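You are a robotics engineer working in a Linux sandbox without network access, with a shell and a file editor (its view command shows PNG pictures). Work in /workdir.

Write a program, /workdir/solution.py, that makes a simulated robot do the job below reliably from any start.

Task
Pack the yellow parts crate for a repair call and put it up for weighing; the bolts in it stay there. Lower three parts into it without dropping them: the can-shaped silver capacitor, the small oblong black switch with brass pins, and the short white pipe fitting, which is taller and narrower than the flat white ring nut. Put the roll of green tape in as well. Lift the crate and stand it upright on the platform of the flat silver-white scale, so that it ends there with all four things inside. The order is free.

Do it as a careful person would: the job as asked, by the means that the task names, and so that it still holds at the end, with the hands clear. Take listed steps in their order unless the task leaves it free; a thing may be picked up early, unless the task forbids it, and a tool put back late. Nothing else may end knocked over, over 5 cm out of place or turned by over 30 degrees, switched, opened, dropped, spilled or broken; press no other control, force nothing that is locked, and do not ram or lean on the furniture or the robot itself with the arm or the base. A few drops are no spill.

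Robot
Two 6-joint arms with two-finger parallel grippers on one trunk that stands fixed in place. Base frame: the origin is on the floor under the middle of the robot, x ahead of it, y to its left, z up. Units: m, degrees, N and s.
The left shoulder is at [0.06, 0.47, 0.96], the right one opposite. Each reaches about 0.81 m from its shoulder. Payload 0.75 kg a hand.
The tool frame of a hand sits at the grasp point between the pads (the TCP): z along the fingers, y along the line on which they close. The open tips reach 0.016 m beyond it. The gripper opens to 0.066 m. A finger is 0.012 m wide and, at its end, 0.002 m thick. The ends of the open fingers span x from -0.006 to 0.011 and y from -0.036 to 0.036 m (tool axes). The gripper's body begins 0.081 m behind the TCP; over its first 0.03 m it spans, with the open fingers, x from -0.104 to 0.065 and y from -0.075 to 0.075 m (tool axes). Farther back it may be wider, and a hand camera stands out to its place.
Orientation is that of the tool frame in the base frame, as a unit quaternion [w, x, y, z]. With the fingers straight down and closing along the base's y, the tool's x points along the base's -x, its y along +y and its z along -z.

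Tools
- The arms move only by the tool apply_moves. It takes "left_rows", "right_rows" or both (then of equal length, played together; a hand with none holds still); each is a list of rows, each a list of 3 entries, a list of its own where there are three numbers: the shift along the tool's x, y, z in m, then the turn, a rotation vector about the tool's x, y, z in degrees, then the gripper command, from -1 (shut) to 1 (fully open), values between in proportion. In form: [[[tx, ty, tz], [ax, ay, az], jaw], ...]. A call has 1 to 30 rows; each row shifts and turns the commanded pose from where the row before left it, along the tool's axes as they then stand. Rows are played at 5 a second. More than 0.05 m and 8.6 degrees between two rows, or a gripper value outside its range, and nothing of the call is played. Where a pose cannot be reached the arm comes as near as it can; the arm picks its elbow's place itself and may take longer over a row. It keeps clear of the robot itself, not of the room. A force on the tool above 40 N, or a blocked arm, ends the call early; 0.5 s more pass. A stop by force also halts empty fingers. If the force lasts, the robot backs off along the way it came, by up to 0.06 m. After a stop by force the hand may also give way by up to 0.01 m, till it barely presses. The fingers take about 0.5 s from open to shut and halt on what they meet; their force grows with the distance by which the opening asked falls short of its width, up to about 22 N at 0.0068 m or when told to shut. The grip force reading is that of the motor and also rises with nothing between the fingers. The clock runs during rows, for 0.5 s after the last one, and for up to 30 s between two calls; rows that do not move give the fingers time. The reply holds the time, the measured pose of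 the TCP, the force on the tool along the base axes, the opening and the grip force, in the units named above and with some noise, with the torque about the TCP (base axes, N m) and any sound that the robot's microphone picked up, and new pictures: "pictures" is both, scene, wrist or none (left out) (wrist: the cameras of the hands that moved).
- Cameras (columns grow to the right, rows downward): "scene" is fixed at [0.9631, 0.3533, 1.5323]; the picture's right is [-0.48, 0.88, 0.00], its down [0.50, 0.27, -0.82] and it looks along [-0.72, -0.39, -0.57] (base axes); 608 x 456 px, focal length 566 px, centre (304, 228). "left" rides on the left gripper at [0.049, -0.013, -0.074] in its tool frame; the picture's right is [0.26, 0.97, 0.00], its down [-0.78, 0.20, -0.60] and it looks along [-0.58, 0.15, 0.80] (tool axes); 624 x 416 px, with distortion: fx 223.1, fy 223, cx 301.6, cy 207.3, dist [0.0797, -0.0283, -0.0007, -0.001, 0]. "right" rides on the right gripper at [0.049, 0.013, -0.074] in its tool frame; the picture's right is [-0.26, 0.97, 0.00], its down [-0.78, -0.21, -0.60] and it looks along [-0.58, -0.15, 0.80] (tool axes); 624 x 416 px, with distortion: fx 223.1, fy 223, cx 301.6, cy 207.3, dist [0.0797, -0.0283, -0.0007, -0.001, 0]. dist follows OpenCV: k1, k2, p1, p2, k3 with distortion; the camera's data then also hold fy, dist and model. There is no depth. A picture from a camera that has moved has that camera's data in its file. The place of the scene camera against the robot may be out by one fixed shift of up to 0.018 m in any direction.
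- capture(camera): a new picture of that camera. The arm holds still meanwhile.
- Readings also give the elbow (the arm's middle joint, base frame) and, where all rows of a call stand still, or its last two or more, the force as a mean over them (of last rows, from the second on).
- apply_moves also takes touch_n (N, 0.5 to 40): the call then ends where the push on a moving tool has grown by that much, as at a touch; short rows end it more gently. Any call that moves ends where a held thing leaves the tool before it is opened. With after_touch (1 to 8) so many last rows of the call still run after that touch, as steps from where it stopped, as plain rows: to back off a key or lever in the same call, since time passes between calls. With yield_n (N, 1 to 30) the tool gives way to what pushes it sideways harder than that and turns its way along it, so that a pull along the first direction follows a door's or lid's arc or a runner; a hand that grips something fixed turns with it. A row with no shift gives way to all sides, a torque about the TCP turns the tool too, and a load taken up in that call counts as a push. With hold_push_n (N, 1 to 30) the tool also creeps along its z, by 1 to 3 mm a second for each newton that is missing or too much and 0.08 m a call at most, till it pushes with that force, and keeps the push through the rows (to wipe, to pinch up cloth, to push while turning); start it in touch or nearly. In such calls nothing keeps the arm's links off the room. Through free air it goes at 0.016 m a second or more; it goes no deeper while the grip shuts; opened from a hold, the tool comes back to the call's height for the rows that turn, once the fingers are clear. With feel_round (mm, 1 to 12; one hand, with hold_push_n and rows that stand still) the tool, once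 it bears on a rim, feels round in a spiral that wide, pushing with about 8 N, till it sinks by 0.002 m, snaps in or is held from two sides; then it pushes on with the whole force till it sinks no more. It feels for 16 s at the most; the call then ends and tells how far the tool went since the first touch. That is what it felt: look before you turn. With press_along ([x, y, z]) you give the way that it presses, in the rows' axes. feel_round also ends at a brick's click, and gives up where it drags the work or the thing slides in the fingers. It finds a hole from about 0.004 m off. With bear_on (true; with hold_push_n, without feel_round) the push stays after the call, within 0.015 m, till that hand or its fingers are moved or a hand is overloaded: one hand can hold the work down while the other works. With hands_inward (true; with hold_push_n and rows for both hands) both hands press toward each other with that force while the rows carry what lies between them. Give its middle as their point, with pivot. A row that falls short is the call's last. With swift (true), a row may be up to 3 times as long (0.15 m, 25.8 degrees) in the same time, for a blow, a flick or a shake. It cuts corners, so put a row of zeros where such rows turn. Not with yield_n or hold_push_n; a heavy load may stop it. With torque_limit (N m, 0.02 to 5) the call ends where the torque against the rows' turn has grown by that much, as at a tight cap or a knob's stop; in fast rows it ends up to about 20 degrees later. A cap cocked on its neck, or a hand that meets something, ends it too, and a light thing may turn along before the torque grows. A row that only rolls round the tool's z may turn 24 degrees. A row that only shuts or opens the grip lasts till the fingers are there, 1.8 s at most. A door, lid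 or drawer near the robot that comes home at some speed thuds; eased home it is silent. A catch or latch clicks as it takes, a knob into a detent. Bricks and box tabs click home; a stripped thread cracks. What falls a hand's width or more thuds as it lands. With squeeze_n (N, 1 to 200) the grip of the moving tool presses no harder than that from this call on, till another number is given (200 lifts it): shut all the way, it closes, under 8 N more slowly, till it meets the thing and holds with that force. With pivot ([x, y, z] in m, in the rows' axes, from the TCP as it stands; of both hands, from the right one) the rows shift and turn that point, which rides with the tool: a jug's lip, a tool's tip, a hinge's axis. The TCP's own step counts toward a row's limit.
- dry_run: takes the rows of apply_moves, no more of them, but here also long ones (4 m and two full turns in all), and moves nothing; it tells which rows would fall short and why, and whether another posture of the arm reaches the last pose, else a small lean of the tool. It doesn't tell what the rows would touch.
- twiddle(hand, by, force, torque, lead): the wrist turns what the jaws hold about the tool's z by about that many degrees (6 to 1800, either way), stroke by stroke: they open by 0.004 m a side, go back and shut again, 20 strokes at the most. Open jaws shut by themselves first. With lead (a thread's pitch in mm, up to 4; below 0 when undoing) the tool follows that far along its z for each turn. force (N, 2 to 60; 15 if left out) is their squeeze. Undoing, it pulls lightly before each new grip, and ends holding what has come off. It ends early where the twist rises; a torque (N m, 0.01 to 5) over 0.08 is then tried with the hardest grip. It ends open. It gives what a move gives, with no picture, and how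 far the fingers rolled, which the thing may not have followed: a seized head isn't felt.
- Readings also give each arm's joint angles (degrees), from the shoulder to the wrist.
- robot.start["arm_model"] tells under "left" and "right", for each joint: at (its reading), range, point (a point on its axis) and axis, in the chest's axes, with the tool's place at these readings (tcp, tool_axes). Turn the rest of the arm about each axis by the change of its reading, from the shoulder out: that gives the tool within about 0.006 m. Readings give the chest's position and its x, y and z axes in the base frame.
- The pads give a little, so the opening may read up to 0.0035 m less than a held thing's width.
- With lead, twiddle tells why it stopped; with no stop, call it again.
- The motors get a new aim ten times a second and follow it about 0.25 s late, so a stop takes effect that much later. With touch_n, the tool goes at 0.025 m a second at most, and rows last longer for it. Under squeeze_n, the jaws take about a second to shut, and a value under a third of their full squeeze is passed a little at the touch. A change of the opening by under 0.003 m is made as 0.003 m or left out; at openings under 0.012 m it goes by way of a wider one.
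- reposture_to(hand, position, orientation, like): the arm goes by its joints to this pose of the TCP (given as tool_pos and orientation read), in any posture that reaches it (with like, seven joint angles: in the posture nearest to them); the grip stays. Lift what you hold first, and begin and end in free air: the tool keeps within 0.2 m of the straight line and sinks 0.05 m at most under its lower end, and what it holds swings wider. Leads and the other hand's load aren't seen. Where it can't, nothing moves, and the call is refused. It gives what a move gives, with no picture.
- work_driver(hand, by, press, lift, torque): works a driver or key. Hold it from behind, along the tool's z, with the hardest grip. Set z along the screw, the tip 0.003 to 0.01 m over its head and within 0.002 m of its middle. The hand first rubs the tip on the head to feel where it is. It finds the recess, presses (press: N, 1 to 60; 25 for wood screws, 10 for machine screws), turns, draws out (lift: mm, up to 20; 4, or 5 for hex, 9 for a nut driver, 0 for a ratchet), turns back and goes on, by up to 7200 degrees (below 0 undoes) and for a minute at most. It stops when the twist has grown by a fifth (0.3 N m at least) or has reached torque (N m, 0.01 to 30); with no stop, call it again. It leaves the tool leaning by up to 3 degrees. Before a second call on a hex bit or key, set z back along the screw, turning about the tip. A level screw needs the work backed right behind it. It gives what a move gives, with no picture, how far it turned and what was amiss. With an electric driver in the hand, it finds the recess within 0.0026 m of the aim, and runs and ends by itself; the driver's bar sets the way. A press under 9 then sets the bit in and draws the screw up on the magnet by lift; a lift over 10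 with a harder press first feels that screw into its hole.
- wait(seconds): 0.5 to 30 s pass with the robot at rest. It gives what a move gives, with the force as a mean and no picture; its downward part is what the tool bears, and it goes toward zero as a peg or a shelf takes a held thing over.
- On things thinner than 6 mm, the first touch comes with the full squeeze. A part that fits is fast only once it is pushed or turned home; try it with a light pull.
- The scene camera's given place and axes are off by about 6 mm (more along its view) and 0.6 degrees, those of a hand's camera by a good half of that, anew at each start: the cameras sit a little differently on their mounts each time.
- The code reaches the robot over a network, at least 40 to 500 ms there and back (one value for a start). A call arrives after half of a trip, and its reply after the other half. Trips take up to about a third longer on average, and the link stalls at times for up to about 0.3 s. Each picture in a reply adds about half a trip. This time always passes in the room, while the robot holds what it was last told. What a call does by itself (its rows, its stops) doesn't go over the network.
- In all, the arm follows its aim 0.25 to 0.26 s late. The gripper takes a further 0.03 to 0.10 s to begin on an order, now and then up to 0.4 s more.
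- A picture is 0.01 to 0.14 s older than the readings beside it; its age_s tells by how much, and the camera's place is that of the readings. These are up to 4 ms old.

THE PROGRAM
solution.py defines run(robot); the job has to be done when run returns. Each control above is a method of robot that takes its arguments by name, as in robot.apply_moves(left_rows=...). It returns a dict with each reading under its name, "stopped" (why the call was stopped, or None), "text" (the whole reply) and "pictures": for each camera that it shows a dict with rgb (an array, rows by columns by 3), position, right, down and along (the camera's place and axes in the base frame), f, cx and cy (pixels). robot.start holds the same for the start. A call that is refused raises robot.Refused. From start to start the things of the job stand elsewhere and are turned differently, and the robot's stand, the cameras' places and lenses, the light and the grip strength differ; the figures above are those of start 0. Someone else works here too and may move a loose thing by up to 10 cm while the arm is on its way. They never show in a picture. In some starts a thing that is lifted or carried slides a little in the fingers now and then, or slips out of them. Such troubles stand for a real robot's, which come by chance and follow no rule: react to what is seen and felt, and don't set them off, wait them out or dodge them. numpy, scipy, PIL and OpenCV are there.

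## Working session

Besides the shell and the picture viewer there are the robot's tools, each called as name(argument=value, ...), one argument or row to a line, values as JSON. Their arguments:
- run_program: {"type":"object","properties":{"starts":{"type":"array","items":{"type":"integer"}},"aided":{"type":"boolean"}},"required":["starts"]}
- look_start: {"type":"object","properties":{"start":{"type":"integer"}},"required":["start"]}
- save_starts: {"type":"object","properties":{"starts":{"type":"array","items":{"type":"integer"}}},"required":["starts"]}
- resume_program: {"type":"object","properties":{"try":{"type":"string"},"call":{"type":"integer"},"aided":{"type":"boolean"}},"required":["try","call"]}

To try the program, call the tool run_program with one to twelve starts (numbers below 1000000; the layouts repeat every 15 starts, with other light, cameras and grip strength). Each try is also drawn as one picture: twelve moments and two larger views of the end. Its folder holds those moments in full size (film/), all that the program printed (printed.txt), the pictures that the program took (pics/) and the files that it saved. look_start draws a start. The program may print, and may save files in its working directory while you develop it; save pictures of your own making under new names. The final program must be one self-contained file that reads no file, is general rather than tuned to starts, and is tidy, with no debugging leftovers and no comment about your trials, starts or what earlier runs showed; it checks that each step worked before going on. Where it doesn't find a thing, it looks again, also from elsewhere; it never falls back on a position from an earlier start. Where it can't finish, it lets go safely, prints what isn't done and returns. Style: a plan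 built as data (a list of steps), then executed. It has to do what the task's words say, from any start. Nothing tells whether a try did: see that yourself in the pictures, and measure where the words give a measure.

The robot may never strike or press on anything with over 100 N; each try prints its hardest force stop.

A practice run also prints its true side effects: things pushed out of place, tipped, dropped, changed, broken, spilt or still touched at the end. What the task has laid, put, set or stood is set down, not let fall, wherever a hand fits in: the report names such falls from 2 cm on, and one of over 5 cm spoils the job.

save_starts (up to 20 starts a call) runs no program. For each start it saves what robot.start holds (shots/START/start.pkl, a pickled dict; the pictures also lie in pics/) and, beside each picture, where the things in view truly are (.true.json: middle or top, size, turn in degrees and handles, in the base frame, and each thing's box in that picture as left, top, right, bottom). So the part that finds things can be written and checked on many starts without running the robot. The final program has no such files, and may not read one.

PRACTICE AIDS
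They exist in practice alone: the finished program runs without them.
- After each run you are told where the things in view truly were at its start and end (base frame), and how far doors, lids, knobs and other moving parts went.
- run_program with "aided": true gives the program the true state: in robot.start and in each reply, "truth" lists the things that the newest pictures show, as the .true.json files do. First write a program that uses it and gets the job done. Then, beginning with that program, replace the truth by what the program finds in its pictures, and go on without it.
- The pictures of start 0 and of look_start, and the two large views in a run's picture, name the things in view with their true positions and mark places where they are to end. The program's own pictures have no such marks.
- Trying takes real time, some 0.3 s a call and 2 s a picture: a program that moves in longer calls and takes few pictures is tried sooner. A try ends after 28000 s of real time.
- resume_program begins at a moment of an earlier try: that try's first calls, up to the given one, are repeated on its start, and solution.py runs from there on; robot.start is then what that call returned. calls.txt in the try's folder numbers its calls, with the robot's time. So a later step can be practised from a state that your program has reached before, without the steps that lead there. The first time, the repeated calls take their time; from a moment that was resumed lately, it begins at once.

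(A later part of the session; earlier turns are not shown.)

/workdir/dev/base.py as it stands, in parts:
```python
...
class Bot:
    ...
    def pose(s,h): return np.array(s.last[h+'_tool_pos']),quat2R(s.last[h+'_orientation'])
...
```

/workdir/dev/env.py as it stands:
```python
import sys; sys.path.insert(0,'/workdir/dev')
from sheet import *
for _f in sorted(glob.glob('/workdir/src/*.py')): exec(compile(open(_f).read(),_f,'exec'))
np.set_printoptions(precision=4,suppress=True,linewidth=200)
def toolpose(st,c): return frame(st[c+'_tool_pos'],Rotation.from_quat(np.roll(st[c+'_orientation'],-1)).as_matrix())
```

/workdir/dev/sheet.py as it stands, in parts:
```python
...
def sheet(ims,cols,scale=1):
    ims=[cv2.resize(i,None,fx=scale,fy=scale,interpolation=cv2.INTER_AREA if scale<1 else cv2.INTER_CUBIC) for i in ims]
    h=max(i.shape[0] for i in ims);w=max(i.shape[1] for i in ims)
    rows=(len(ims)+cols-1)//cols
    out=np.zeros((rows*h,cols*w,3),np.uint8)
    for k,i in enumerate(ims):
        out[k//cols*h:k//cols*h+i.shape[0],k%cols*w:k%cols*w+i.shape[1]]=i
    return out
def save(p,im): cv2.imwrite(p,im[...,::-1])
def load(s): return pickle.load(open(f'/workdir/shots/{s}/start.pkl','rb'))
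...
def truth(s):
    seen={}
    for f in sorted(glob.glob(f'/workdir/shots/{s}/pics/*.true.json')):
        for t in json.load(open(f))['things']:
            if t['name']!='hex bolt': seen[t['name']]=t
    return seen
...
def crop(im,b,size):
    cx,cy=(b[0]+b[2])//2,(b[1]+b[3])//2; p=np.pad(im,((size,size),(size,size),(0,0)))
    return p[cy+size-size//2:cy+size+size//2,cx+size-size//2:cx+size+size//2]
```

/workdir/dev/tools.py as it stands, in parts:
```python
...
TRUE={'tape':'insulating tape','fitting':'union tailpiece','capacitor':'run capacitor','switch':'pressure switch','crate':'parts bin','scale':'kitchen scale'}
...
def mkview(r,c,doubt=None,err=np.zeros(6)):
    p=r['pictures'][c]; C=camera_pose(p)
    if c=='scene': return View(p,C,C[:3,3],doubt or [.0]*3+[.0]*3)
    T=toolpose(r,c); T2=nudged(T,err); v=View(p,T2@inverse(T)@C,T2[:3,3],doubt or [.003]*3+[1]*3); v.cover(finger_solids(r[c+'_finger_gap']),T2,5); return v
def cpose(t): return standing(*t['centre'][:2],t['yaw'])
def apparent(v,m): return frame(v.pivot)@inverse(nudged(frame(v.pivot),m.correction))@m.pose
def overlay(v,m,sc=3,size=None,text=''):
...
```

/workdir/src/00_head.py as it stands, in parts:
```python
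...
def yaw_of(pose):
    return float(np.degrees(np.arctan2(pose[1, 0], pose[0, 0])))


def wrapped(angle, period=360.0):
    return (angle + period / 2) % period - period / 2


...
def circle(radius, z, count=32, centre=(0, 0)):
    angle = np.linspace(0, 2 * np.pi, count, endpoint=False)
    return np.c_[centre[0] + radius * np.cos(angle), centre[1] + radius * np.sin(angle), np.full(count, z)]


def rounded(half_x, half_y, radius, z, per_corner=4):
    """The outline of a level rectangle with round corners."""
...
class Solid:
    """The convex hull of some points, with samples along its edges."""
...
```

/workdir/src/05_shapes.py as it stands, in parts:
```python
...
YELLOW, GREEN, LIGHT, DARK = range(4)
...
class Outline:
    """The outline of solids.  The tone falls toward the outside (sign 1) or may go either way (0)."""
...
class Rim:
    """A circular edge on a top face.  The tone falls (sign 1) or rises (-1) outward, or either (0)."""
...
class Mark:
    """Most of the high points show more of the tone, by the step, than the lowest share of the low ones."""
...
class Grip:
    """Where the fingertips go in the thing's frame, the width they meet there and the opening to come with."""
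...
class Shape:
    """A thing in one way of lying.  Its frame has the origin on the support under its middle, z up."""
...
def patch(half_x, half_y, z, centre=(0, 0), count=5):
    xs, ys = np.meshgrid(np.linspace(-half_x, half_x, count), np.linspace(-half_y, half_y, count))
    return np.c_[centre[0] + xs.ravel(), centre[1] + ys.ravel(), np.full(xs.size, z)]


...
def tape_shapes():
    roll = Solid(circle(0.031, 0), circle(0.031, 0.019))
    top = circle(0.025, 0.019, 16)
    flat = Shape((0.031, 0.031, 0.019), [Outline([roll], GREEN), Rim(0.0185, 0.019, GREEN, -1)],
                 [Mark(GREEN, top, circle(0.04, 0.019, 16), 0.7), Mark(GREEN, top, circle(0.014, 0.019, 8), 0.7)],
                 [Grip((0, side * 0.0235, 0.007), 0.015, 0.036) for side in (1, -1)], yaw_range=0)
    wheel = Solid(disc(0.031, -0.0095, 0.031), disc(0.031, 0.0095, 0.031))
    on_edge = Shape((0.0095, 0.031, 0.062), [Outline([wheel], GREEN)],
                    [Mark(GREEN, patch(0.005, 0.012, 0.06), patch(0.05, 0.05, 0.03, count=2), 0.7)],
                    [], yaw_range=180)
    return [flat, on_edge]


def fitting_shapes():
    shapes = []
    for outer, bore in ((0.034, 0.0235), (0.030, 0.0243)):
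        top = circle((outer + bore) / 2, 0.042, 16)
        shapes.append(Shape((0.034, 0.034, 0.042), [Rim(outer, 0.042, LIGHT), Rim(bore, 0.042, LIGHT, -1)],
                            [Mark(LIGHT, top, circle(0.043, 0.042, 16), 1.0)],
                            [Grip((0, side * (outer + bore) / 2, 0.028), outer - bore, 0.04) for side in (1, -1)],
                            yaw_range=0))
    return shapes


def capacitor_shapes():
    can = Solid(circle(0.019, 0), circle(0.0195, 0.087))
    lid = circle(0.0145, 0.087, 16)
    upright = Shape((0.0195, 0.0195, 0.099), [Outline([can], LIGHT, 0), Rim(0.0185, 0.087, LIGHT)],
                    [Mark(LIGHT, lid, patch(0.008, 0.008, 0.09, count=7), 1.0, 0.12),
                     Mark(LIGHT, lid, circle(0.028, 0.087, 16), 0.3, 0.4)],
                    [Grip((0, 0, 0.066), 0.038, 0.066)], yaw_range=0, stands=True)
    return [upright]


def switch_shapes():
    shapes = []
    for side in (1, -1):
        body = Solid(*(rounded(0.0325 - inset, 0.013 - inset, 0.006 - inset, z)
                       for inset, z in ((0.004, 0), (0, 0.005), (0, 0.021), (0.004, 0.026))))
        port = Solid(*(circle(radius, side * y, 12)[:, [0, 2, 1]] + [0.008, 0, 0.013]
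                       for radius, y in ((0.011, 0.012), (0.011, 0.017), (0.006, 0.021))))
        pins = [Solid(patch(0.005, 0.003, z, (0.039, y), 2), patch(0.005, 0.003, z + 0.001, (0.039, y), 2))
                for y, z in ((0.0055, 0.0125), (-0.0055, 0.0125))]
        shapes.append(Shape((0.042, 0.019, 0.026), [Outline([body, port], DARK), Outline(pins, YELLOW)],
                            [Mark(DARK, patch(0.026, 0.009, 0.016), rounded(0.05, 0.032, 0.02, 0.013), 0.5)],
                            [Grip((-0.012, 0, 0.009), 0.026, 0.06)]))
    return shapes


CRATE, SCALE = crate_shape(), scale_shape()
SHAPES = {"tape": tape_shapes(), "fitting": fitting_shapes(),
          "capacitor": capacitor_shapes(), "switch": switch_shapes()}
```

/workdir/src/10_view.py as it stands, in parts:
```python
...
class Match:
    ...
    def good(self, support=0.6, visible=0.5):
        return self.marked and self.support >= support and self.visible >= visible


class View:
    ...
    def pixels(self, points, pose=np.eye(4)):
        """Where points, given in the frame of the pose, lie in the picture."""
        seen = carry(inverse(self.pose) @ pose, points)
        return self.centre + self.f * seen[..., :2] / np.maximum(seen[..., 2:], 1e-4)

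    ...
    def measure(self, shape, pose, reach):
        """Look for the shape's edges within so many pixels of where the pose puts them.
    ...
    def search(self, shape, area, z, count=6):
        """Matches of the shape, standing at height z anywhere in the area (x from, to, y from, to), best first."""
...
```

View /workdir/dev/a.png

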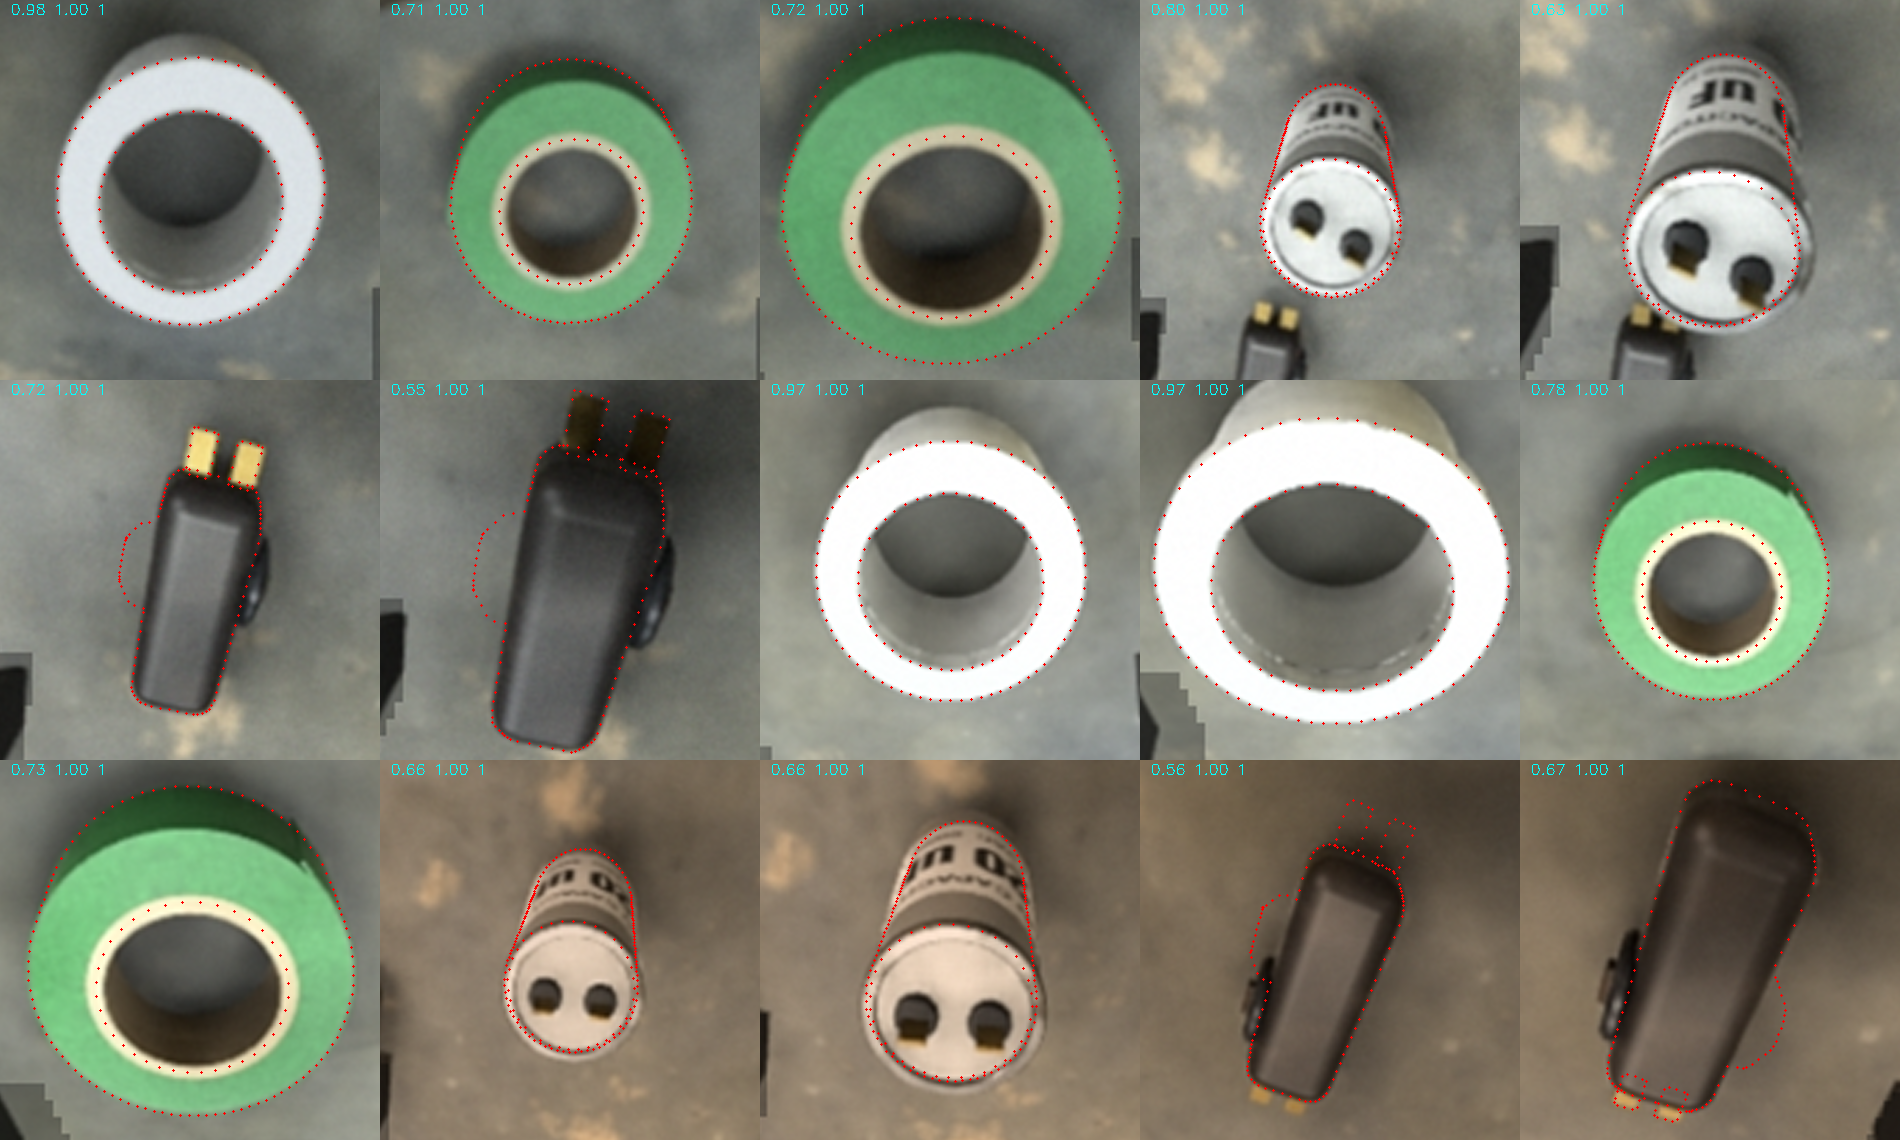

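```bash
cd /workdir/dev; cat > t7.py <<'E'
from tools import *
from scipy.optimize import minimize
data={}
for run in ('006_start7','006_start9'):
    for t,r in pickle.load(open(f'../runs/{run}/log.pkl','rb')):
        for c in r['pictures']:
            if t=='crate': continue
            n=[k for k,x in TRUE.items() if x==t][0]; tr=[x for x in r['truth'] if x['name']==t][0]
            data.setdefault(n,[]).append((mkview(r,c),tr))
def cost(shape,items,show=False):
    tot=0
    for v,tr in items:
        m=v.fit(shape,cpose(tr),(.02,.02,.01,1,1,10),(14,10,6,4,3,3)); P=apparent(v,m)
        pts,tg,nr,vis,_=v.measure(shape,P,4); d=np.sum((v.pixels(pts,P)-tg)*nr,1)
        c=(np.minimum(d**2,2).sum()+2*(vis-len(d)))/vis; tot+=c
        if show: print('  ',((m.pose[:3,3]-cpose(tr)[:3,3])*1000).round(1),round(c,2),round(m.support,2))
    return tot/len(items)
def tape(p): return Shape((.031,.031,.019),[Outline([Solid(circle(.031,0),circle(.031,.019))],GREEN),Rim(p,.019,GREEN,-1)],[])
for p in (.019,.0195,.02,.0205,.021): print('tape',p,cost(tape(p),data['tape']))
def fit(p): return Shape((.031,.031,.019),[Rim(.034,.042,LIGHT),Rim(p,.042,LIGHT,-1)],[])
for p in (.023,.0233,.0236,.024): print('fit',p,cost(fit(p),data['fitting']))
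def cap(h,r0,r1=.0195): return Shape((.02,.02,.1),[Outline([Solid(circle(r0,0),circle(r0,h)),Solid(circle(r1,h-.002),circle(r1,h))],LIGHT,0),Rim(r1,h,LIGHT)],[])
for h in (.076,.08,.083,.086,.089):
    for r0 in (.018,.0187,.0193): print('cap',h,r0,round(cost(cap(h,r0),data['capacitor']),2))
cost(cap(.083,.0187),data['capacitor'],True)
cost(fit(.0235),data['fitting'],True)
ims=[]
for v,tr in data['switch']+data['capacitor']:
    u=v.pixels(np.array(tr['centre'])).astype(int); ims.append(cv2.resize(crop((255*(v.rgb.clip(0,255)/255)**0.6).astype(np.uint8),[*u,*u],150),None,fx=3.2,fy=3.2,interpolation=cv2.INTER_CUBIC)); print(tr)
save('a.png',sheet(ims,4))
E
python3 t7.py
```

```text
tape 0.019 0.5807262397856635
tape 0.0195 0.35400392519687895
tape 0.02 0.14528346299518355
tape 0.0205 0.177352963675122
tape 0.021 0.4918341098223742
fit 0.023 0.2275321054493721
fit 0.0233 0.11561457536680009
fit 0.0236 0.14071802299276528
fit 0.024 0.4031386489766245
cap 0.076 0.018 0.98
cap 0.076 0.0187 0.97
cap 0.076 0.0193 0.94
cap 0.08 0.018 0.99
cap 0.08 0.0187 0.97
cap 0.08 0.0193 0.97
cap 0.083 0.018 0.85
cap 0.083 0.0187 0.83
cap 0.083 0.0193 0.98
cap 0.086 0.018 0.86
cap 0.086 0.0187 0.86
cap 0.086 0.0193 0.85
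cap 0.089 0.018 0.87
cap 0.089 0.0187 0.9
cap 0.089 0.0193 0.87
   [ 2.7 -5.5  6.1] 0.48 0.88
   [ 8.7 -4.3 -8.2] 1.04 0.59
   [  7.4  -3.6 -14.1] 0.93 0.7
   [  7.5  -3.  -11.6] 0.86 0.7
   [-7.4  4.7  3.2] 0.13 0.98
   [-5.3 -3.1  0.8] 0.11 0.98
   [-3.8 -5.  -0. ] 0.12 0.98
{'name': 'pressure switch', 'centre': [0.516, 0.262, 0.873], 'size': [0.077, 0.034, 0.026], 'yaw': 179.0, 'tilt': 0, 'foot_top_z': [0.86, 0.885]}
{'name': 'pressure switch', 'centre': [0.516, 0.262, 0.873], 'size': [0.077, 0.034, 0.026], 'yaw': 179.0, 'tilt': 0, 'foot_top_z': [0.86, 0.885]}
{'name': 'pressure switch', 'centre': [0.543, 0.196, 0.873], 'size': [0.077, 0.034, 0.026], 'yaw': -5.0, 'tilt': 0, 'foot_top_z': [0.86, 0.885]}
{'name': 'pressure switch', 'centre': [0.543, 0.196, 0.873], 'size': [0.077, 0.034, 0.026], 'yaw': -5.0, 'tilt': 0, 'foot_top_z': [0.86, 0.885]}
{'name': 'run capacitor', 'centre': [0.405, 0.273, 0.909], 'size': [0.039, 0.039, 0.099], 'yaw': -108.0, 'tilt': 0, 'foot_top_z': [0.86, 0.959]}
{'name': 'run capacitor', 'centre': [0.405, 0.273, 0.909], 'size': [0.039, 0.039, 0.099], 'yaw': -108.0, 'tilt': 0, 'foot_top_z': [0.86, 0.959]}
{'name': 'run capacitor', 'centre': [0.457, 0.288, 0.909], 'size': [0.039, 0.039, 0.099], 'yaw': -81.0, 'tilt': 0, 'foot_top_z': [0.86, 0.959]}
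{'name': 'run capacitor', 'centre': [0.457, 0.288, 0.909], 'size': [0.039, 0.039, 0.099], 'yaw': -81.0, 'tilt': 0, 'foot_top_z': [0.86, 0.959]}
```

View /workdir/dev/a.png

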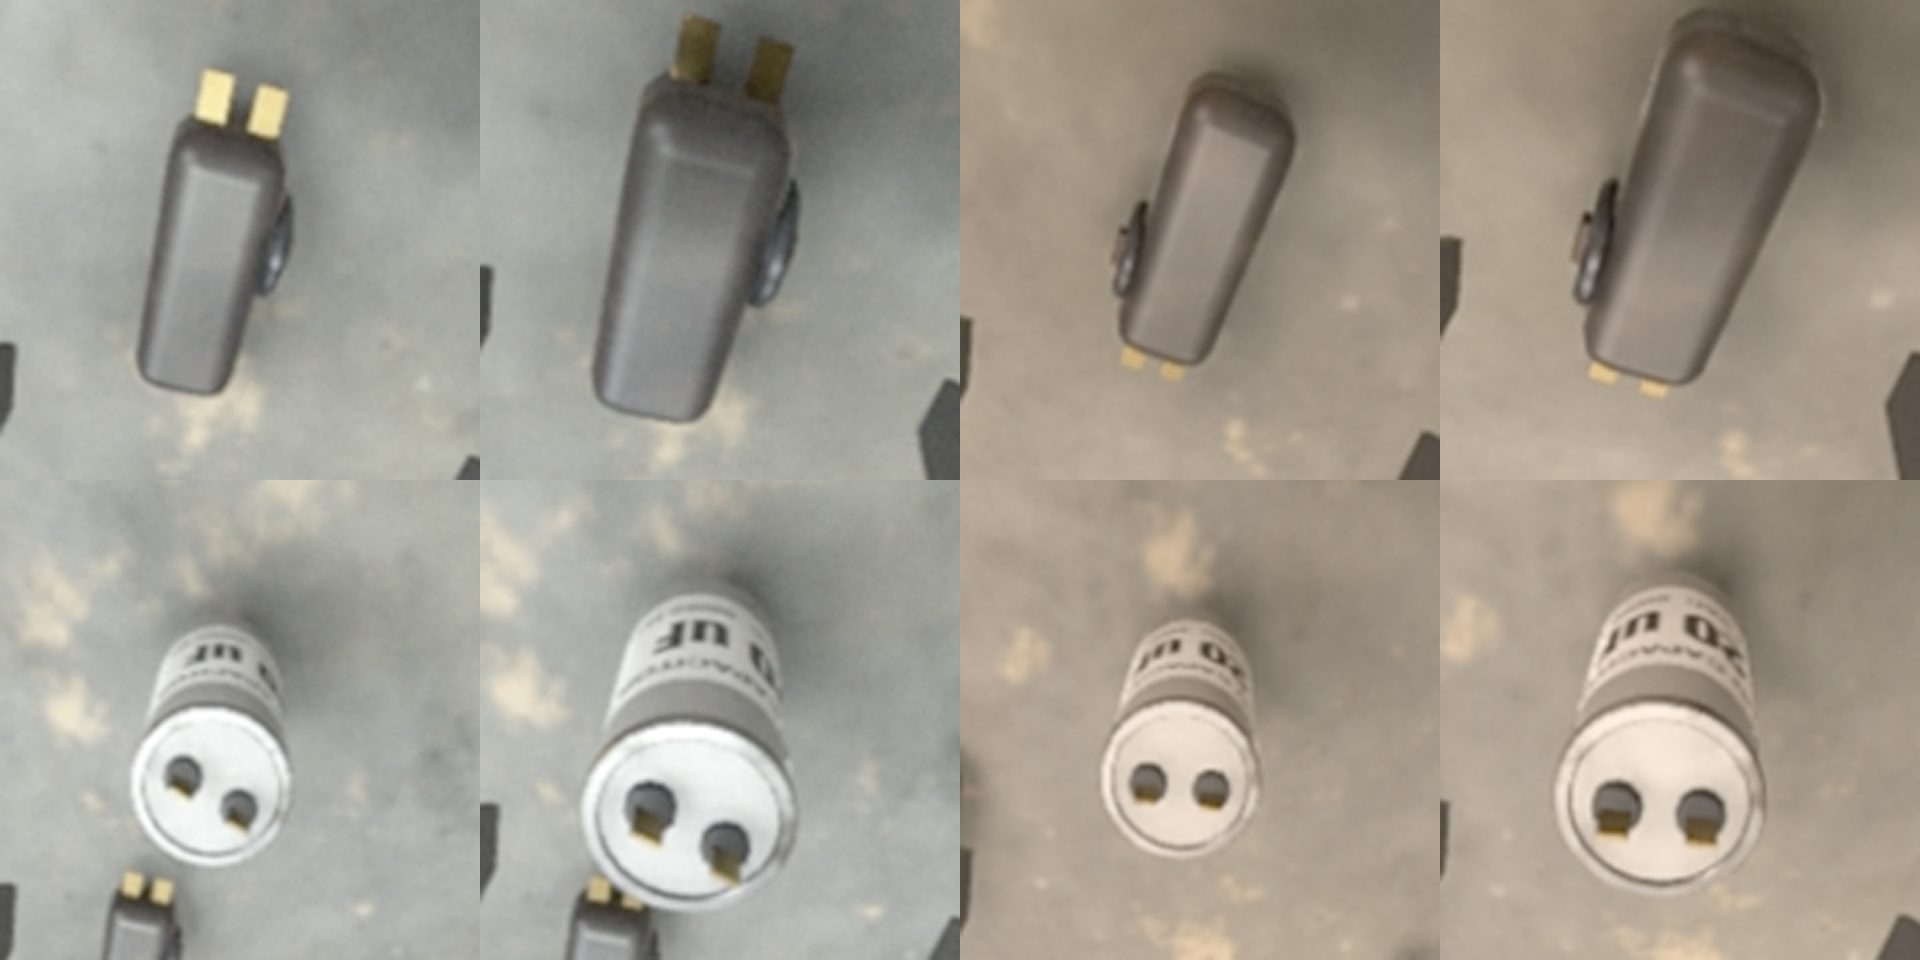

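```bash
cd /workdir/dev; cat > t8.py <<'E'
from tools import *
from scipy.optimize import minimize
exec(open('t7.py').read().split("def tape")[0].split("from scipy.optimize import minimize")[1])
def sw(p,side=-1):
    a,b,r,px,pr,py,pl,pw,po,pz=p
    body=Solid(*(rounded(a-i,b-i,max(r-i,.0008),z) for i,z in ((r,0),(.3*r,.3*r),(0,r),(0,.026-r),(.3*r,.026-.3*r),(r,.026))))
    port=Solid(*(circle(rr,side*y,12)[:,[0,2,1]]+[px,0,.013] for rr,y in ((pr,b-.001),(pr,b+.003),(.003,py))))
    pins=[Solid(patch(pl/2,pw,pz,(a+pl/2,y),2),patch(pl/2,pw,pz+.001,(a+pl/2,y),2)) for y in (po,-po)]
    return Shape((.04,.02,.026),[Outline([body,port],DARK),Outline(pins,YELLOW)],[])
p=np.array([.0325,.013,.005,.008,.0105,.02,.011,.003,.0055,.0125])
def descend(f,p,items,steps,rounds=3):
    best=cost(f(p),items)
    for k in range(rounds):
        for i in range(len(p)):
            for s in (1,-1):
                while True:
                    q=p.copy(); q[i]+=s*steps[i]/(1+k); c=cost(f(q),items)
                    if c<best-1e-3: best,p=c,q
                    else: break
        print(round(best,3),p*1000)
    return p
p=descend(sw,p,data['switch'],[.001]*10); cost(sw(p),data['switch'],True)
def cap(p):
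    h,r0,r1,z0,z1,cr,co,ch=p
    cups=[Solid(circle(cr,h,12,(x,0)),circle(cr,h+ch,12,(x,0))) for x in (co,-co)]
    return Shape((.02,.02,.1),[Outline([Solid(circle(r0,z0),circle(r0,h))],LIGHT,0),Rim(r1,h,LIGHT),Outline(cups,DARK)],[])
q=descend(cap,np.array([.085,.0185,.0185,.012,.06,.004,.008,.004]),data['capacitor'],[.002,.0005,.0005,.004,0,.0005,.0005,.002]); cost(cap(q),data['capacitor'],True)
ims=[]
for s,items in ((sw(p),data['switch']),(cap(q),data['capacitor'])):
    for v,tr in items: ims.append(overlay(v,v.fit(s,cpose(tr),(.02,.02,.01,1,1,10),(14,10,6,4,3,3)),3.2,480))
save('a.png',sheet(ims,4))
E
time python3 t8.py
```

```text
0.593 [31.5 13.   5.   9.  13.5 20.  11.   3.   6.5 12.5]
0.537 [32.  13.   5.5  9.  13.5 20.  11.   3.   6.  13. ]
0.526 [32.     13.      5.5     9.     13.5    19.6667 11.      3.      6.     13.    ]
   [ 8.6 -7.3  0.1] 0.38 0.86
   [ 8.1 -5.9 -1. ] 0.67 0.72
   [ 1.1 -0.8 -4.5] 0.48 0.81
   [-0.   0.3 -6.1] 0.57 0.81
0.803 [83. 19. 19. 16. 60.  4.  8.  8.]
0.803 [83. 19. 19. 16. 60.  4.  8.  8.]
0.803 [83. 19. 19. 16. 60.  4.  8.  8.]
   [ 0.6 -5.8 11. ] 0.63 0.78
   [ 4.9 -4.4 -2.6] 0.86 0.7
   [ 4.9 -3.5 -7.7] 0.86 0.72
   [ 4.1 -2.6 -6.5] 0.86 0.71
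real	0m7.558s
user	0m8.147s
sys	0m0.112s
```

View /workdir/dev/a.png

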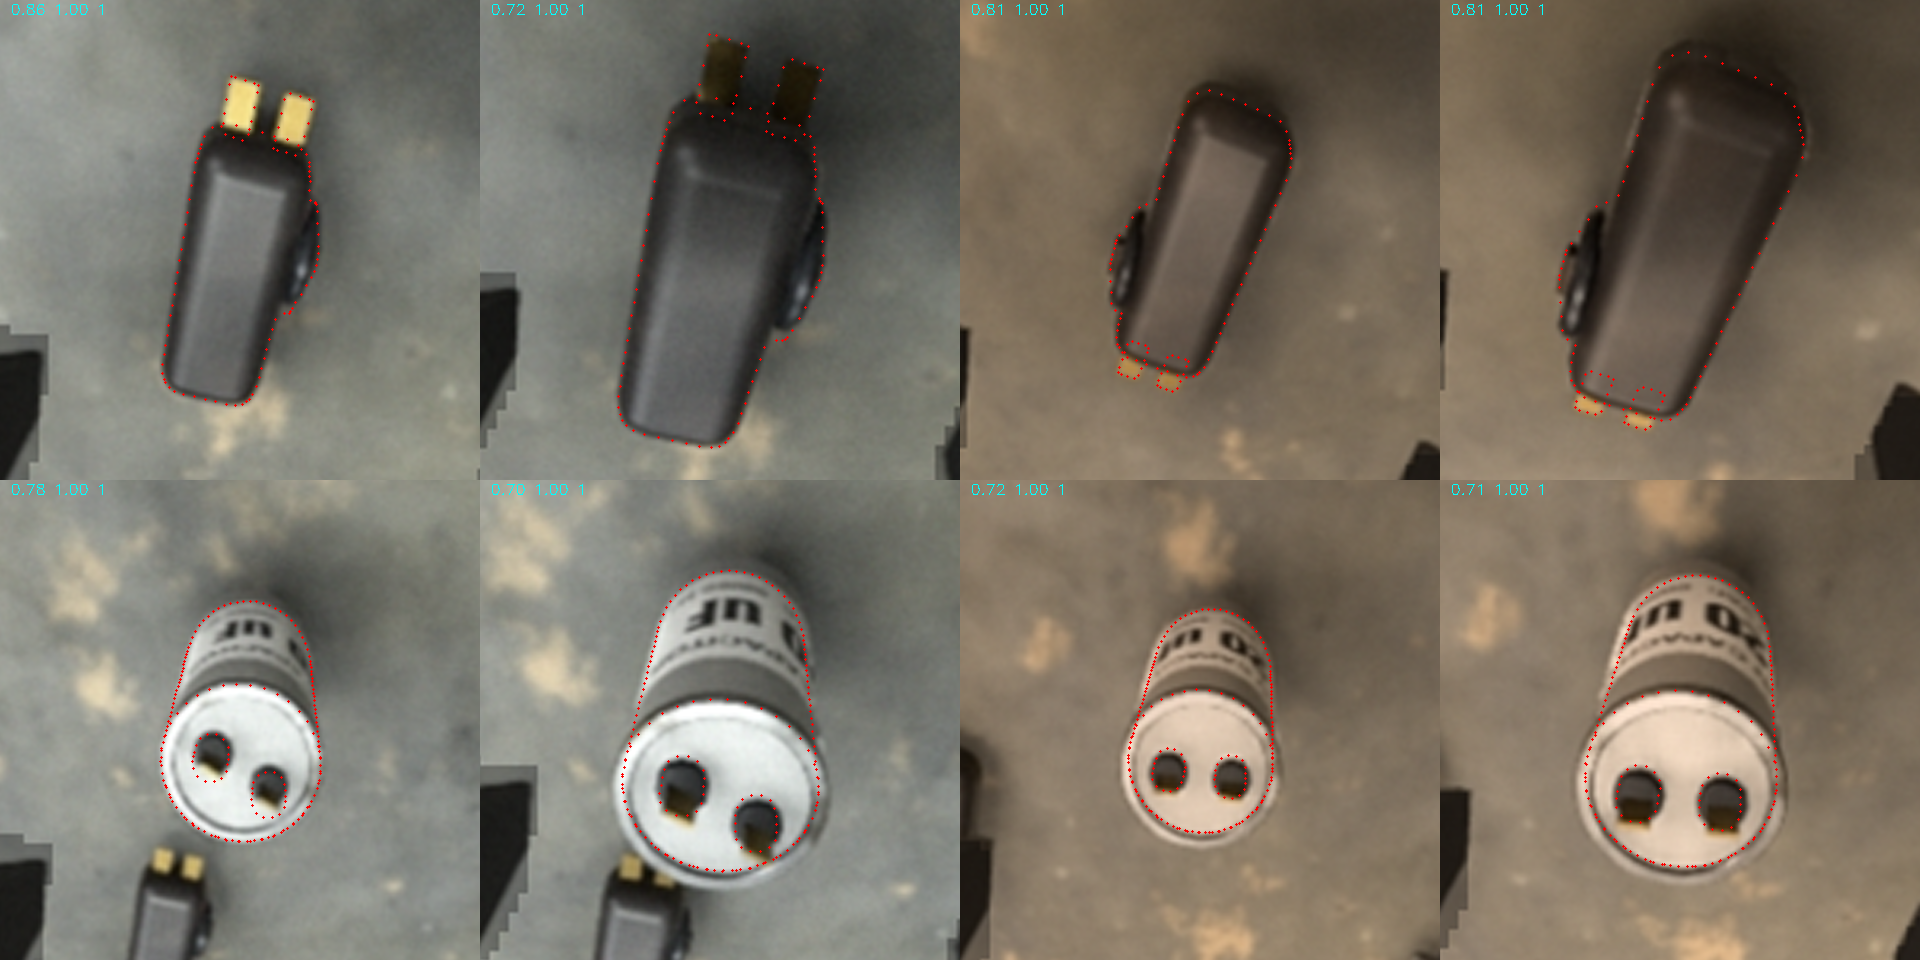

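```bash
cd /workdir/dev; cat > t8b.py <<'E'
exec(open('t8.py').read().split("p=descend(sw")[0])
def cap(p):
    h,r0,r1,z0,rg,cr,co,ch,rs=p
    cups=[Solid(circle(cr,h,12,(x,0)),circle(cr,h+ch,12,(x,0))) for x in (co,-co)]
    return Shape((.02,.02,.1),[Outline([Solid(circle(r0,z0),circle(r0,h)),Solid(circle(.0195,h-.001),circle(.0195,h))],LIGHT,1),Rim(rg,h,LIGHT),Outline(cups,DARK)],[])
for h in (.081,.084,.087):
  q=descend(cap,np.array([h,.018,.0185,.014,.0165,.0037,.0075,.006,0]),data['capacitor'],[.002,.0005,0,.004,.0004,.0005,.0005,.002,0],2); cost(cap(q),data['capacitor'],True)
  if h==.084: Q=q
ims=[]
for s,items in ((cap(Q),data['capacitor']),):
    for v,tr in items: ims.append(overlay(v,v.fit(s,cpose(tr),(.02,.02,.01,1,1,10),(14,10,6,4,3,3)),3.2,480))
save('a.png',sheet(ims,4))
E
time python3 t8b.py
```

```text
Traceback (most recent call last):
  File "/workdir/dev/t8b.py", line 7, in <module>
    q=descend(cap,np.array([h,.018,.0185,.014,.0165,.0037,.0075,.006,0]),data['capacitor'],[.002,.0005,0,.004,.0004,.0005,.0005,.002,0],2); cost(cap(q),data['capacitor'],True)
  File "<string>", line 17, in descend
  File "/workdir/dev/t8b.py", line 4, in cap
    cups=[Solid(circle(cr,h,12,(x,0)),circle(cr,h+ch,12,(x,0))) for x in (co,-co)]
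          ~~~~~^^^^^^^^^^^^^^^^^^^^^^^^^^^^^^^^^^^^^^^^^^^^^^^^
  File "/workdir/src/00_head.py", line 97, in __init__
    hull = ConvexHull(np.vstack(points))
  File "scipy/spatial/_qhull.pyx", line 2492, in scipy.spatial._qhull.ConvexHull.__init__
  File "scipy/spatial/_qhull.pyx", line 356, in scipy.spatial._qhull._Qhull.__init__
scipy.spatial._qhull.QhullError: QH6154 Qhull precision error: Initial simplex is flat (facet 1 is coplanar with the interior point)

While executing:  | qhull i Qt
Options selected for Qhull 2020.2.r 2020/08/31:
  run-id 1726941654  incidence  Qtriangulate  _pre-merge  _zero-centrum
  _max-width 0.0084  Error-roundoff 8.5e-17  _one-merge 5.9e-16
  _near-inside 3e-15  Visible-distance 1.7e-16  U-max-coplanar 1.7e-16
  Width-outside 3.4e-16  _wide-facet 1e-15  _maxoutside 6.8e-16

The input to qhull appears to be less than 3 dimensional, or a
computation has overflowed.

Qhull could not construct a clearly convex simplex from points:
- p3(v4): 0.0075 0.0042 0.083
- p9(v3): 0.0075 -0.0042 0.083
- p0(v2): 0.012     0 0.083
- p6(v1): 0.0033 5.1e-19 0.083

The center point is coplanar with a facet, or a vertex is coplanar
with a neighboring facet.  The maximum round off error for
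computing distances is 8.5e-17.  The center point, facets and distances
to the center point are as follows:

center point   0.0075 1.286e-19    0.083

facet p9 p0 p6 distance=    0
facet p3 p0 p6 distance=    0
facet p3 p9 p6 distance=    0
facet p3 p9 p0 distance=    0

These points either have a maximum or minimum x-coordinate, or
they maximize the determinant for k coordinates.  Trial points
are first selected from points that maximize a coordinate.

The min and max coordinates for each dimension are:
  0:    0.0033    0.0117  difference= 0.0084
  1:   -0.0042    0.0042  difference= 0.0084
  2:     0.083     0.083  difference=    0

If the input should be full dimensional, you have several options that
may determine an initial simplex:
  - use 'QJ'  to joggle the input and make it full dimensional
  - use 'QbB' to scale the points to the unit cube
  - use 'QR0' to randomly rotate the input for different maximum points
  - use 'Qs'  to search all points for the initial simplex
  - use 'En'  to specify a maximum roundoff error less than 8.5e-17.
  - trace execution with 'T3' to see the determinant for each point.

If the input is lower dimensional:
  - use 'QJ' to joggle the input and make it full dimensional
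  - use 'Qbk:0Bk:0' to delete coordinate k from the input.  You should
    pick the coordinate with the least range.  The hull will have the
    correct topology.
  - determine the flat containing the points, rotate the points
    into a coordinate plane, and delete the other coordinates.
  - add one or more points to make the input full dimensional.


real	0m2.231s
user	0m2.852s
sys	0m0.060s
```

```bash
cd /workdir/dev; sed -i 's/circle(cr,h+ch,12/circle(cr,h+max(ch,.001),12/' t8b.py; python3 t8b.py 2>&1 | tail -30
```

```text
0.757 [83.  18.5 18.5 22.  16.1  4.2  7.5  2.   0. ]
0.657 [83.   18.75 18.5  22.   15.7   4.45  7.75  1.    0.  ]
   [ 2.  -5.5  8.8] 0.65 0.82
   [ 0.7 -4.6  6.5] 0.78 0.7
   [ 0.8 -3.6  5.6] 0.57 0.86
   [ 0.  -3.1  3.1] 0.62 0.78
0.727 [84.  18.5 18.5 22.  15.7  4.2  7.5  2.   0. ]
0.644 [85.   18.75 18.5  22.   15.5   4.45  7.75  1.    0.  ]
   [ 1.8 -5.6  7.1] 0.62 0.82
   [ 0.5 -4.6  5.2] 0.77 0.72
   [ 0.5 -3.6  4. ] 0.55 0.86
   [-0.3 -3.2  2.3] 0.64 0.79
0.682 [91.  18.5 18.5 30.  15.3  4.2  7.5  2.   0. ]
0.646 [93.   18.75 18.5  30.   15.3   4.45  7.75  2.    0.  ]
   [ 1.5 -5.8  0.3] 0.63 0.81
   [ 0.1 -4.8 -1.5] 0.77 0.71
   [ 0.  -3.7 -2.6] 0.58 0.85
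   [-0.7 -3.3 -4.5] 0.61 0.8
```

```bash
cd /workdir/dev; cat > t8c.py <<'E'
from tools import *
ims=[cv2.imread('a.png')[...,::-1]]
row=[]
for s in (0,1,3,4,6,13):
    st=load(s); b=box(s,'run capacitor'); row.append(cv2.resize(crop(st['pictures']['scene']['rgb'],b,80),None,fx=4,fy=4,interpolation=cv2.INTER_CUBIC))
save('b.png',np.vstack([ims[0],np.hstack(row)]))
E
python3 t8c.py
```

```text
(no output)
```

View /workdir/dev/b.png

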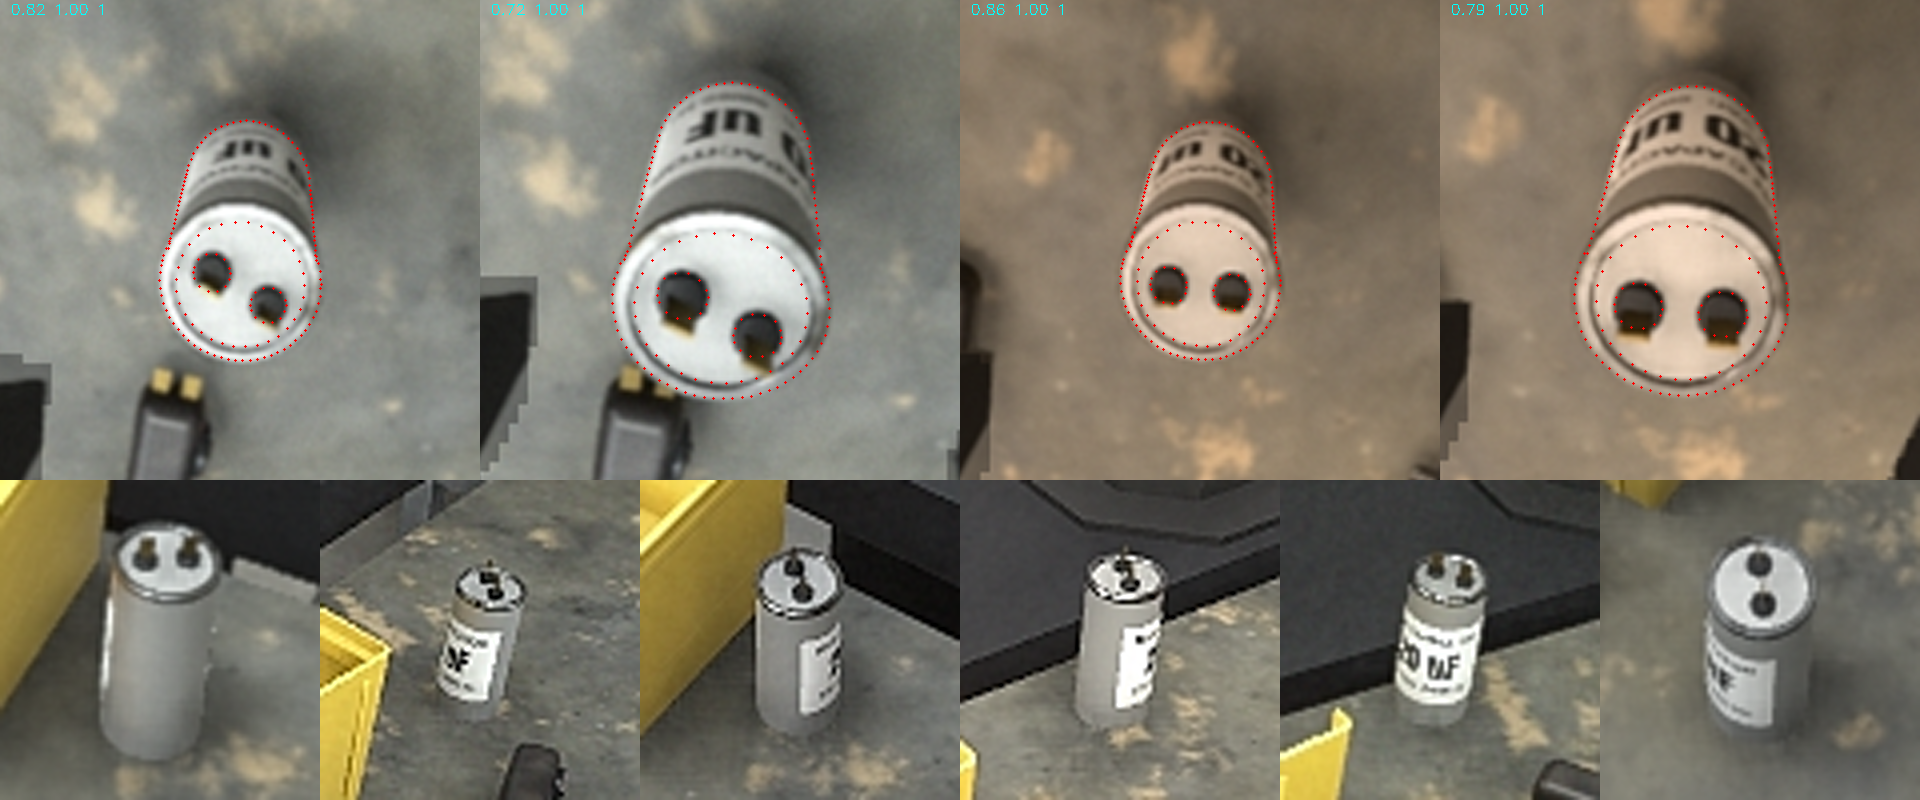

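```bash
cd /workdir; python3 - <<'E'
p='src/05_shapes.py'; s=open(p).read()
s=s.replace("Rim(0.0185, 0.019, GREEN, -1)","Rim(0.0202, 0.019, GREEN, -1)").replace("top = circle(0.025, 0.019, 16)","top = circle(0.0255, 0.019, 16)").replace("(0.034, 0.0235), (0.030","(0.034, 0.0234), (0.030")
a=s.index("def capacitor_shapes"); b=s.index("CRATE, SCALE =")
s=s[:a]+'''def capacitor_shapes():
    can = [Solid(circle(0.0187, 0), circle(0.0187, 0.087)), Solid(circle(0.0195, 0.086), circle(0.0195, 0.087))]
    cups = [Solid(circle(0.0044, 0.087, 12, (x, 0)), circle(0.0044, 0.088, 12, (x, 0))) for x in (0.0078, -0.0078)]
    lid = np.array([(x, y, 0.087) for x in (-0.005, 0, 0.005) for y in (-0.011, 0.011)])
    upright = Shape((0.0195, 0.0195, 0.099), [Outline(can, LIGHT, 0), Rim(0.0156, 0.087, LIGHT), Outline(cups, DARK)],
                    [Mark(DARK, patch(0.0015, 0.0015, 0.088, (x, 0), 3), lid, 1.0) for x in (0.0078, -0.0078)],
                    [Grip((0, 0, 0.066), 0.038, 0.066)], yaw_range=180, stands=True)
    return [upright]


def switch_shapes():
    body = Solid(*(rounded(0.032 - inset, 0.013 - inset, max(0.0055 - inset, 0.0008), z) for inset, z in (
        (0.0055, 0), (0.0016, 0.0016), (0, 0.0055), (0, 0.0205), (0.0016, 0.0244), (0.0055, 0.026))))
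    pins = [Solid(patch(0.0055, 0.003, 0.0125, (0.0375, y), 2), patch(0.0055, 0.003, 0.0135, (0.0375, y), 2))
            for y in (0.006, -0.006)]
    shapes = []
    for side in (-1, 1):
        port = Solid(*(circle(radius, side * y, 12)[:, [0, 2, 1]] + [0.009, 0, 0.013]
                       for radius, y in ((0.013, 0.012), (0.013, 0.016), (0.003, 0.0197))))
        shapes.append(Shape((0.043, 0.02, 0.026), [Outline([body, port], DARK), Outline(pins, YELLOW)],
                            [Mark(DARK, patch(0.026, 0.009, 0.016), rounded(0.05, 0.032, 0.02, 0.013), 0.5)],
                            [Grip((-0.012, 0, 0.009), 0.026, 0.06)]))
    return shapes


'''+s[b:]
open(p,'w').write(s)
E
cd dev; cat > t9.py <<'E'
from tools import *
names=sys.argv[1].split(','); ims=[]
for n in names:
  shape={'crate':CRATE,'scale':SCALE}.get(n) or SHAPES[n][0]; bad=0; T0=time.time()
  for s in range(int(sys.argv[2]),int(sys.argv[3])):
    st=load(s); tr=truth(s)[TRUE[n]]; v=mkview(st,'scene')
    ms=v.search(shape,(.2,.68,-.5,.5),BENCH_Z)
    d=[np.hypot(*(m.pose[:2,3]-tr['centre'][:2])) for m in ms]
    ok=[k for k in range(len(ms)) if d[k]<.045]
    f=lambda m:f'{m.support:.2f}/{m.visible:.2f}/{int(m.marked)}'
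    wrong=[m for k,m in enumerate(ms) if k not in ok][:1]
    print(n,s,'OK ' if ok[:1]==[0] else 'BAD',ok[:1],*(f(ms[k])+f' {d[k]*1000:.0f}mm {wrapped(yaw_of(ms[k].pose)-tr["yaw"]):.0f}' for k in ok[:1]),'| other',*map(f,wrong))
    if ok[:1]!=[0] or not ms[0].good():
        ims.append(overlay(v,ms[0],3,240 if n in SHAPES else 700,f'{s}')); ims.append(overlay(v,v.fit(shape,cpose(tr),(.02,.02,.002,1,1,10),(14,8,4,3)),3,240 if n in SHAPES else 700,'true'))
  print(time.time()-T0)
if ims: save('a.png',sheet(ims[:32],8))
E
python3 t9.py capacitor,switch 0 30
```

```text
capacitor 0 OK  [0] 0.77/1.00/1 3mm -175 | other 0.45/1.00/1
capacitor 1 OK  [0] 0.66/1.00/1 37mm -178 | other 0.44/0.95/0
capacitor 2 BAD [2] 0.50/1.00/1 27mm 20 | other 0.55/1.00/1
capacitor 3 OK  [0] 0.74/1.00/1 8mm -180 | other 0.48/1.00/1
capacitor 4 OK  [0] 0.90/1.00/1 20mm -4 | other 0.45/1.00/0
capacitor 5 OK  [0] 0.64/1.00/1 21mm -1 | other 0.55/1.00/1
capacitor 6 OK  [0] 0.78/1.00/1 22mm 8 | other 0.46/1.00/1
capacitor 7 OK  [0] 0.76/1.00/1 4mm -177 | other 0.39/1.00/0
capacitor 8 OK  [0] 0.62/1.00/1 7mm -0 | other 0.56/1.00/1
capacitor 9 OK  [0] 0.72/1.00/1 13mm 177 | other 0.35/1.00/1
capacitor 10 OK  [0] 0.66/1.00/1 10mm 0 | other 0.56/1.00/1
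capacitor 11 OK  [0] 0.60/1.00/1 14mm 7 | other 0.38/1.00/1
capacitor 12 OK  [0] 0.65/1.00/1 26mm -2 | other 0.54/1.00/1
capacitor 13 BAD [1] 0.52/1.00/1 9mm -0 | other 0.55/1.00/1
capacitor 14 OK  [0] 0.58/1.00/1 3mm -0 | other 0.49/1.00/1
capacitor 15 OK  [0] 0.72/1.00/1 19mm -176 | other 0.56/1.00/1
capacitor 16 OK  [0] 0.67/1.00/1 12mm -179 | other 0.52/1.00/1
capacitor 17 OK  [0] 0.75/1.00/1 12mm 7 | other 0.46/1.00/0
capacitor 18 OK  [0] 0.60/1.00/1 41mm 176 | other 0.47/1.00/1
capacitor 19 OK  [0] 0.79/1.00/1 13mm -3 | other 0.45/1.00/0
capacitor 20 OK  [0] 0.61/1.00/1 11mm 8 | other 0.45/1.00/0
capacitor 21 OK  [0] 0.61/1.00/1 13mm -1 | other 0.47/1.00/1
capacitor 22 OK  [0] 0.71/1.00/1 13mm -176 | other 0.54/1.00/0
capacitor 23 OK  [0] 0.71/1.00/1 8mm 6 | other 0.50/1.00/1
capacitor 24 OK  [0] 0.72/1.00/1 25mm -170 | other 0.56/1.00/1
capacitor 25 OK  [0] 0.78/1.00/1 3mm 4 | other 0.43/1.00/1
capacitor 26 OK  [0] 0.70/1.00/1 32mm 4 | other 0.46/1.00/0
capacitor 27 OK  [0] 0.65/1.00/1 17mm 3 | other 0.51/1.00/0
capacitor 28 OK  [0] 0.74/1.00/1 2mm 0 | other 0.42/1.00/0
capacitor 29 OK  [0] 0.79/1.00/1 21mm -1 | other 0.59/1.00/1
65.549241065979
switch 0 OK  [0] 0.86/1.00/1 4mm 1 | other 0.46/1.00/1
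switch 1 OK  [0] 0.68/1.00/1 34mm 1 | other 0.49/1.00/1
switch 2 OK  [0] 0.94/1.00/1 27mm -1 | other 0.47/1.00/1
switch 3 OK  [0] 0.89/1.00/1 5mm -0 | other 0.54/1.00/1
switch 4 OK  [0] 0.90/1.00/1 23mm 1 | other 0.44/1.00/1
switch 5 BAD [4] 1.00/1.00/0 24mm -0 | other 0.46/1.00/1
switch 6 OK  [0] 0.94/1.00/1 20mm -1 | other 0.43/1.00/1
switch 7 OK  [0] 0.87/1.00/1 4mm 0 | other 0.49/1.00/1
switch 8 BAD [5] 0.77/1.00/0 7mm -0 | other 0.50/1.00/1
switch 9 OK  [0] 0.94/1.00/1 17mm -0 | other 0.50/1.00/1
switch 10 BAD [] | other 0.55/1.00/1
switch 11 OK  [0] 0.90/1.00/1 18mm -1 | other 0.54/1.00/1
switch 12 OK  [0] 0.74/1.00/1 24mm -1 | other 0.46/1.00/1
switch 13 OK  [0] 0.81/1.00/1 4mm -0 | other 0.48/1.00/1
switch 14 OK  [0] 0.97/1.00/1 3mm 0 | other 0.50/1.00/1
switch 15 OK  [0] 0.89/1.00/1 13mm 1 | other 0.49/1.00/1
switch 16 OK  [0] 0.91/1.00/1 7mm 0 | other 0.47/1.00/1
switch 17 OK  [0] 0.95/1.00/1 16mm -1 | other 0.43/1.00/1
switch 18 OK  [0] 0.75/1.00/1 35mm 1 | other 0.58/1.00/1
switch 19 OK  [0] 0.93/1.00/1 8mm 1 | other 0.43/1.00/1
switch 20 OK  [0] 0.91/1.00/1 11mm -1 | other 0.40/1.00/1
switch 21 OK  [0] 0.90/1.00/1 16mm -0 | other 0.58/1.00/1
switch 22 OK  [0] 0.85/1.00/1 13mm 1 | other 0.42/1.00/1
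switch 23 OK  [0] 0.98/1.00/1 3mm 1 | other 0.53/1.00/1
switch 24 OK  [0] 0.71/1.00/1 17mm 3 | other 0.59/1.00/1
switch 25 OK  [0] 0.90/1.00/1 6mm -0 | other 0.40/1.00/1
switch 26 OK  [0] 0.92/1.00/1 33mm -0 | other 0.40/1.00/1
switch 27 OK  [0] 0.97/1.00/1 10mm -0 | other 0.46/1.00/1
switch 28 OK  [0] 0.76/1.00/1 6mm 0 | other 0.41/1.00/1
switch 29 OK  [0] 0.75/1.00/1 15mm -1 | other 0.51/1.00/1
136.3530933856964
```

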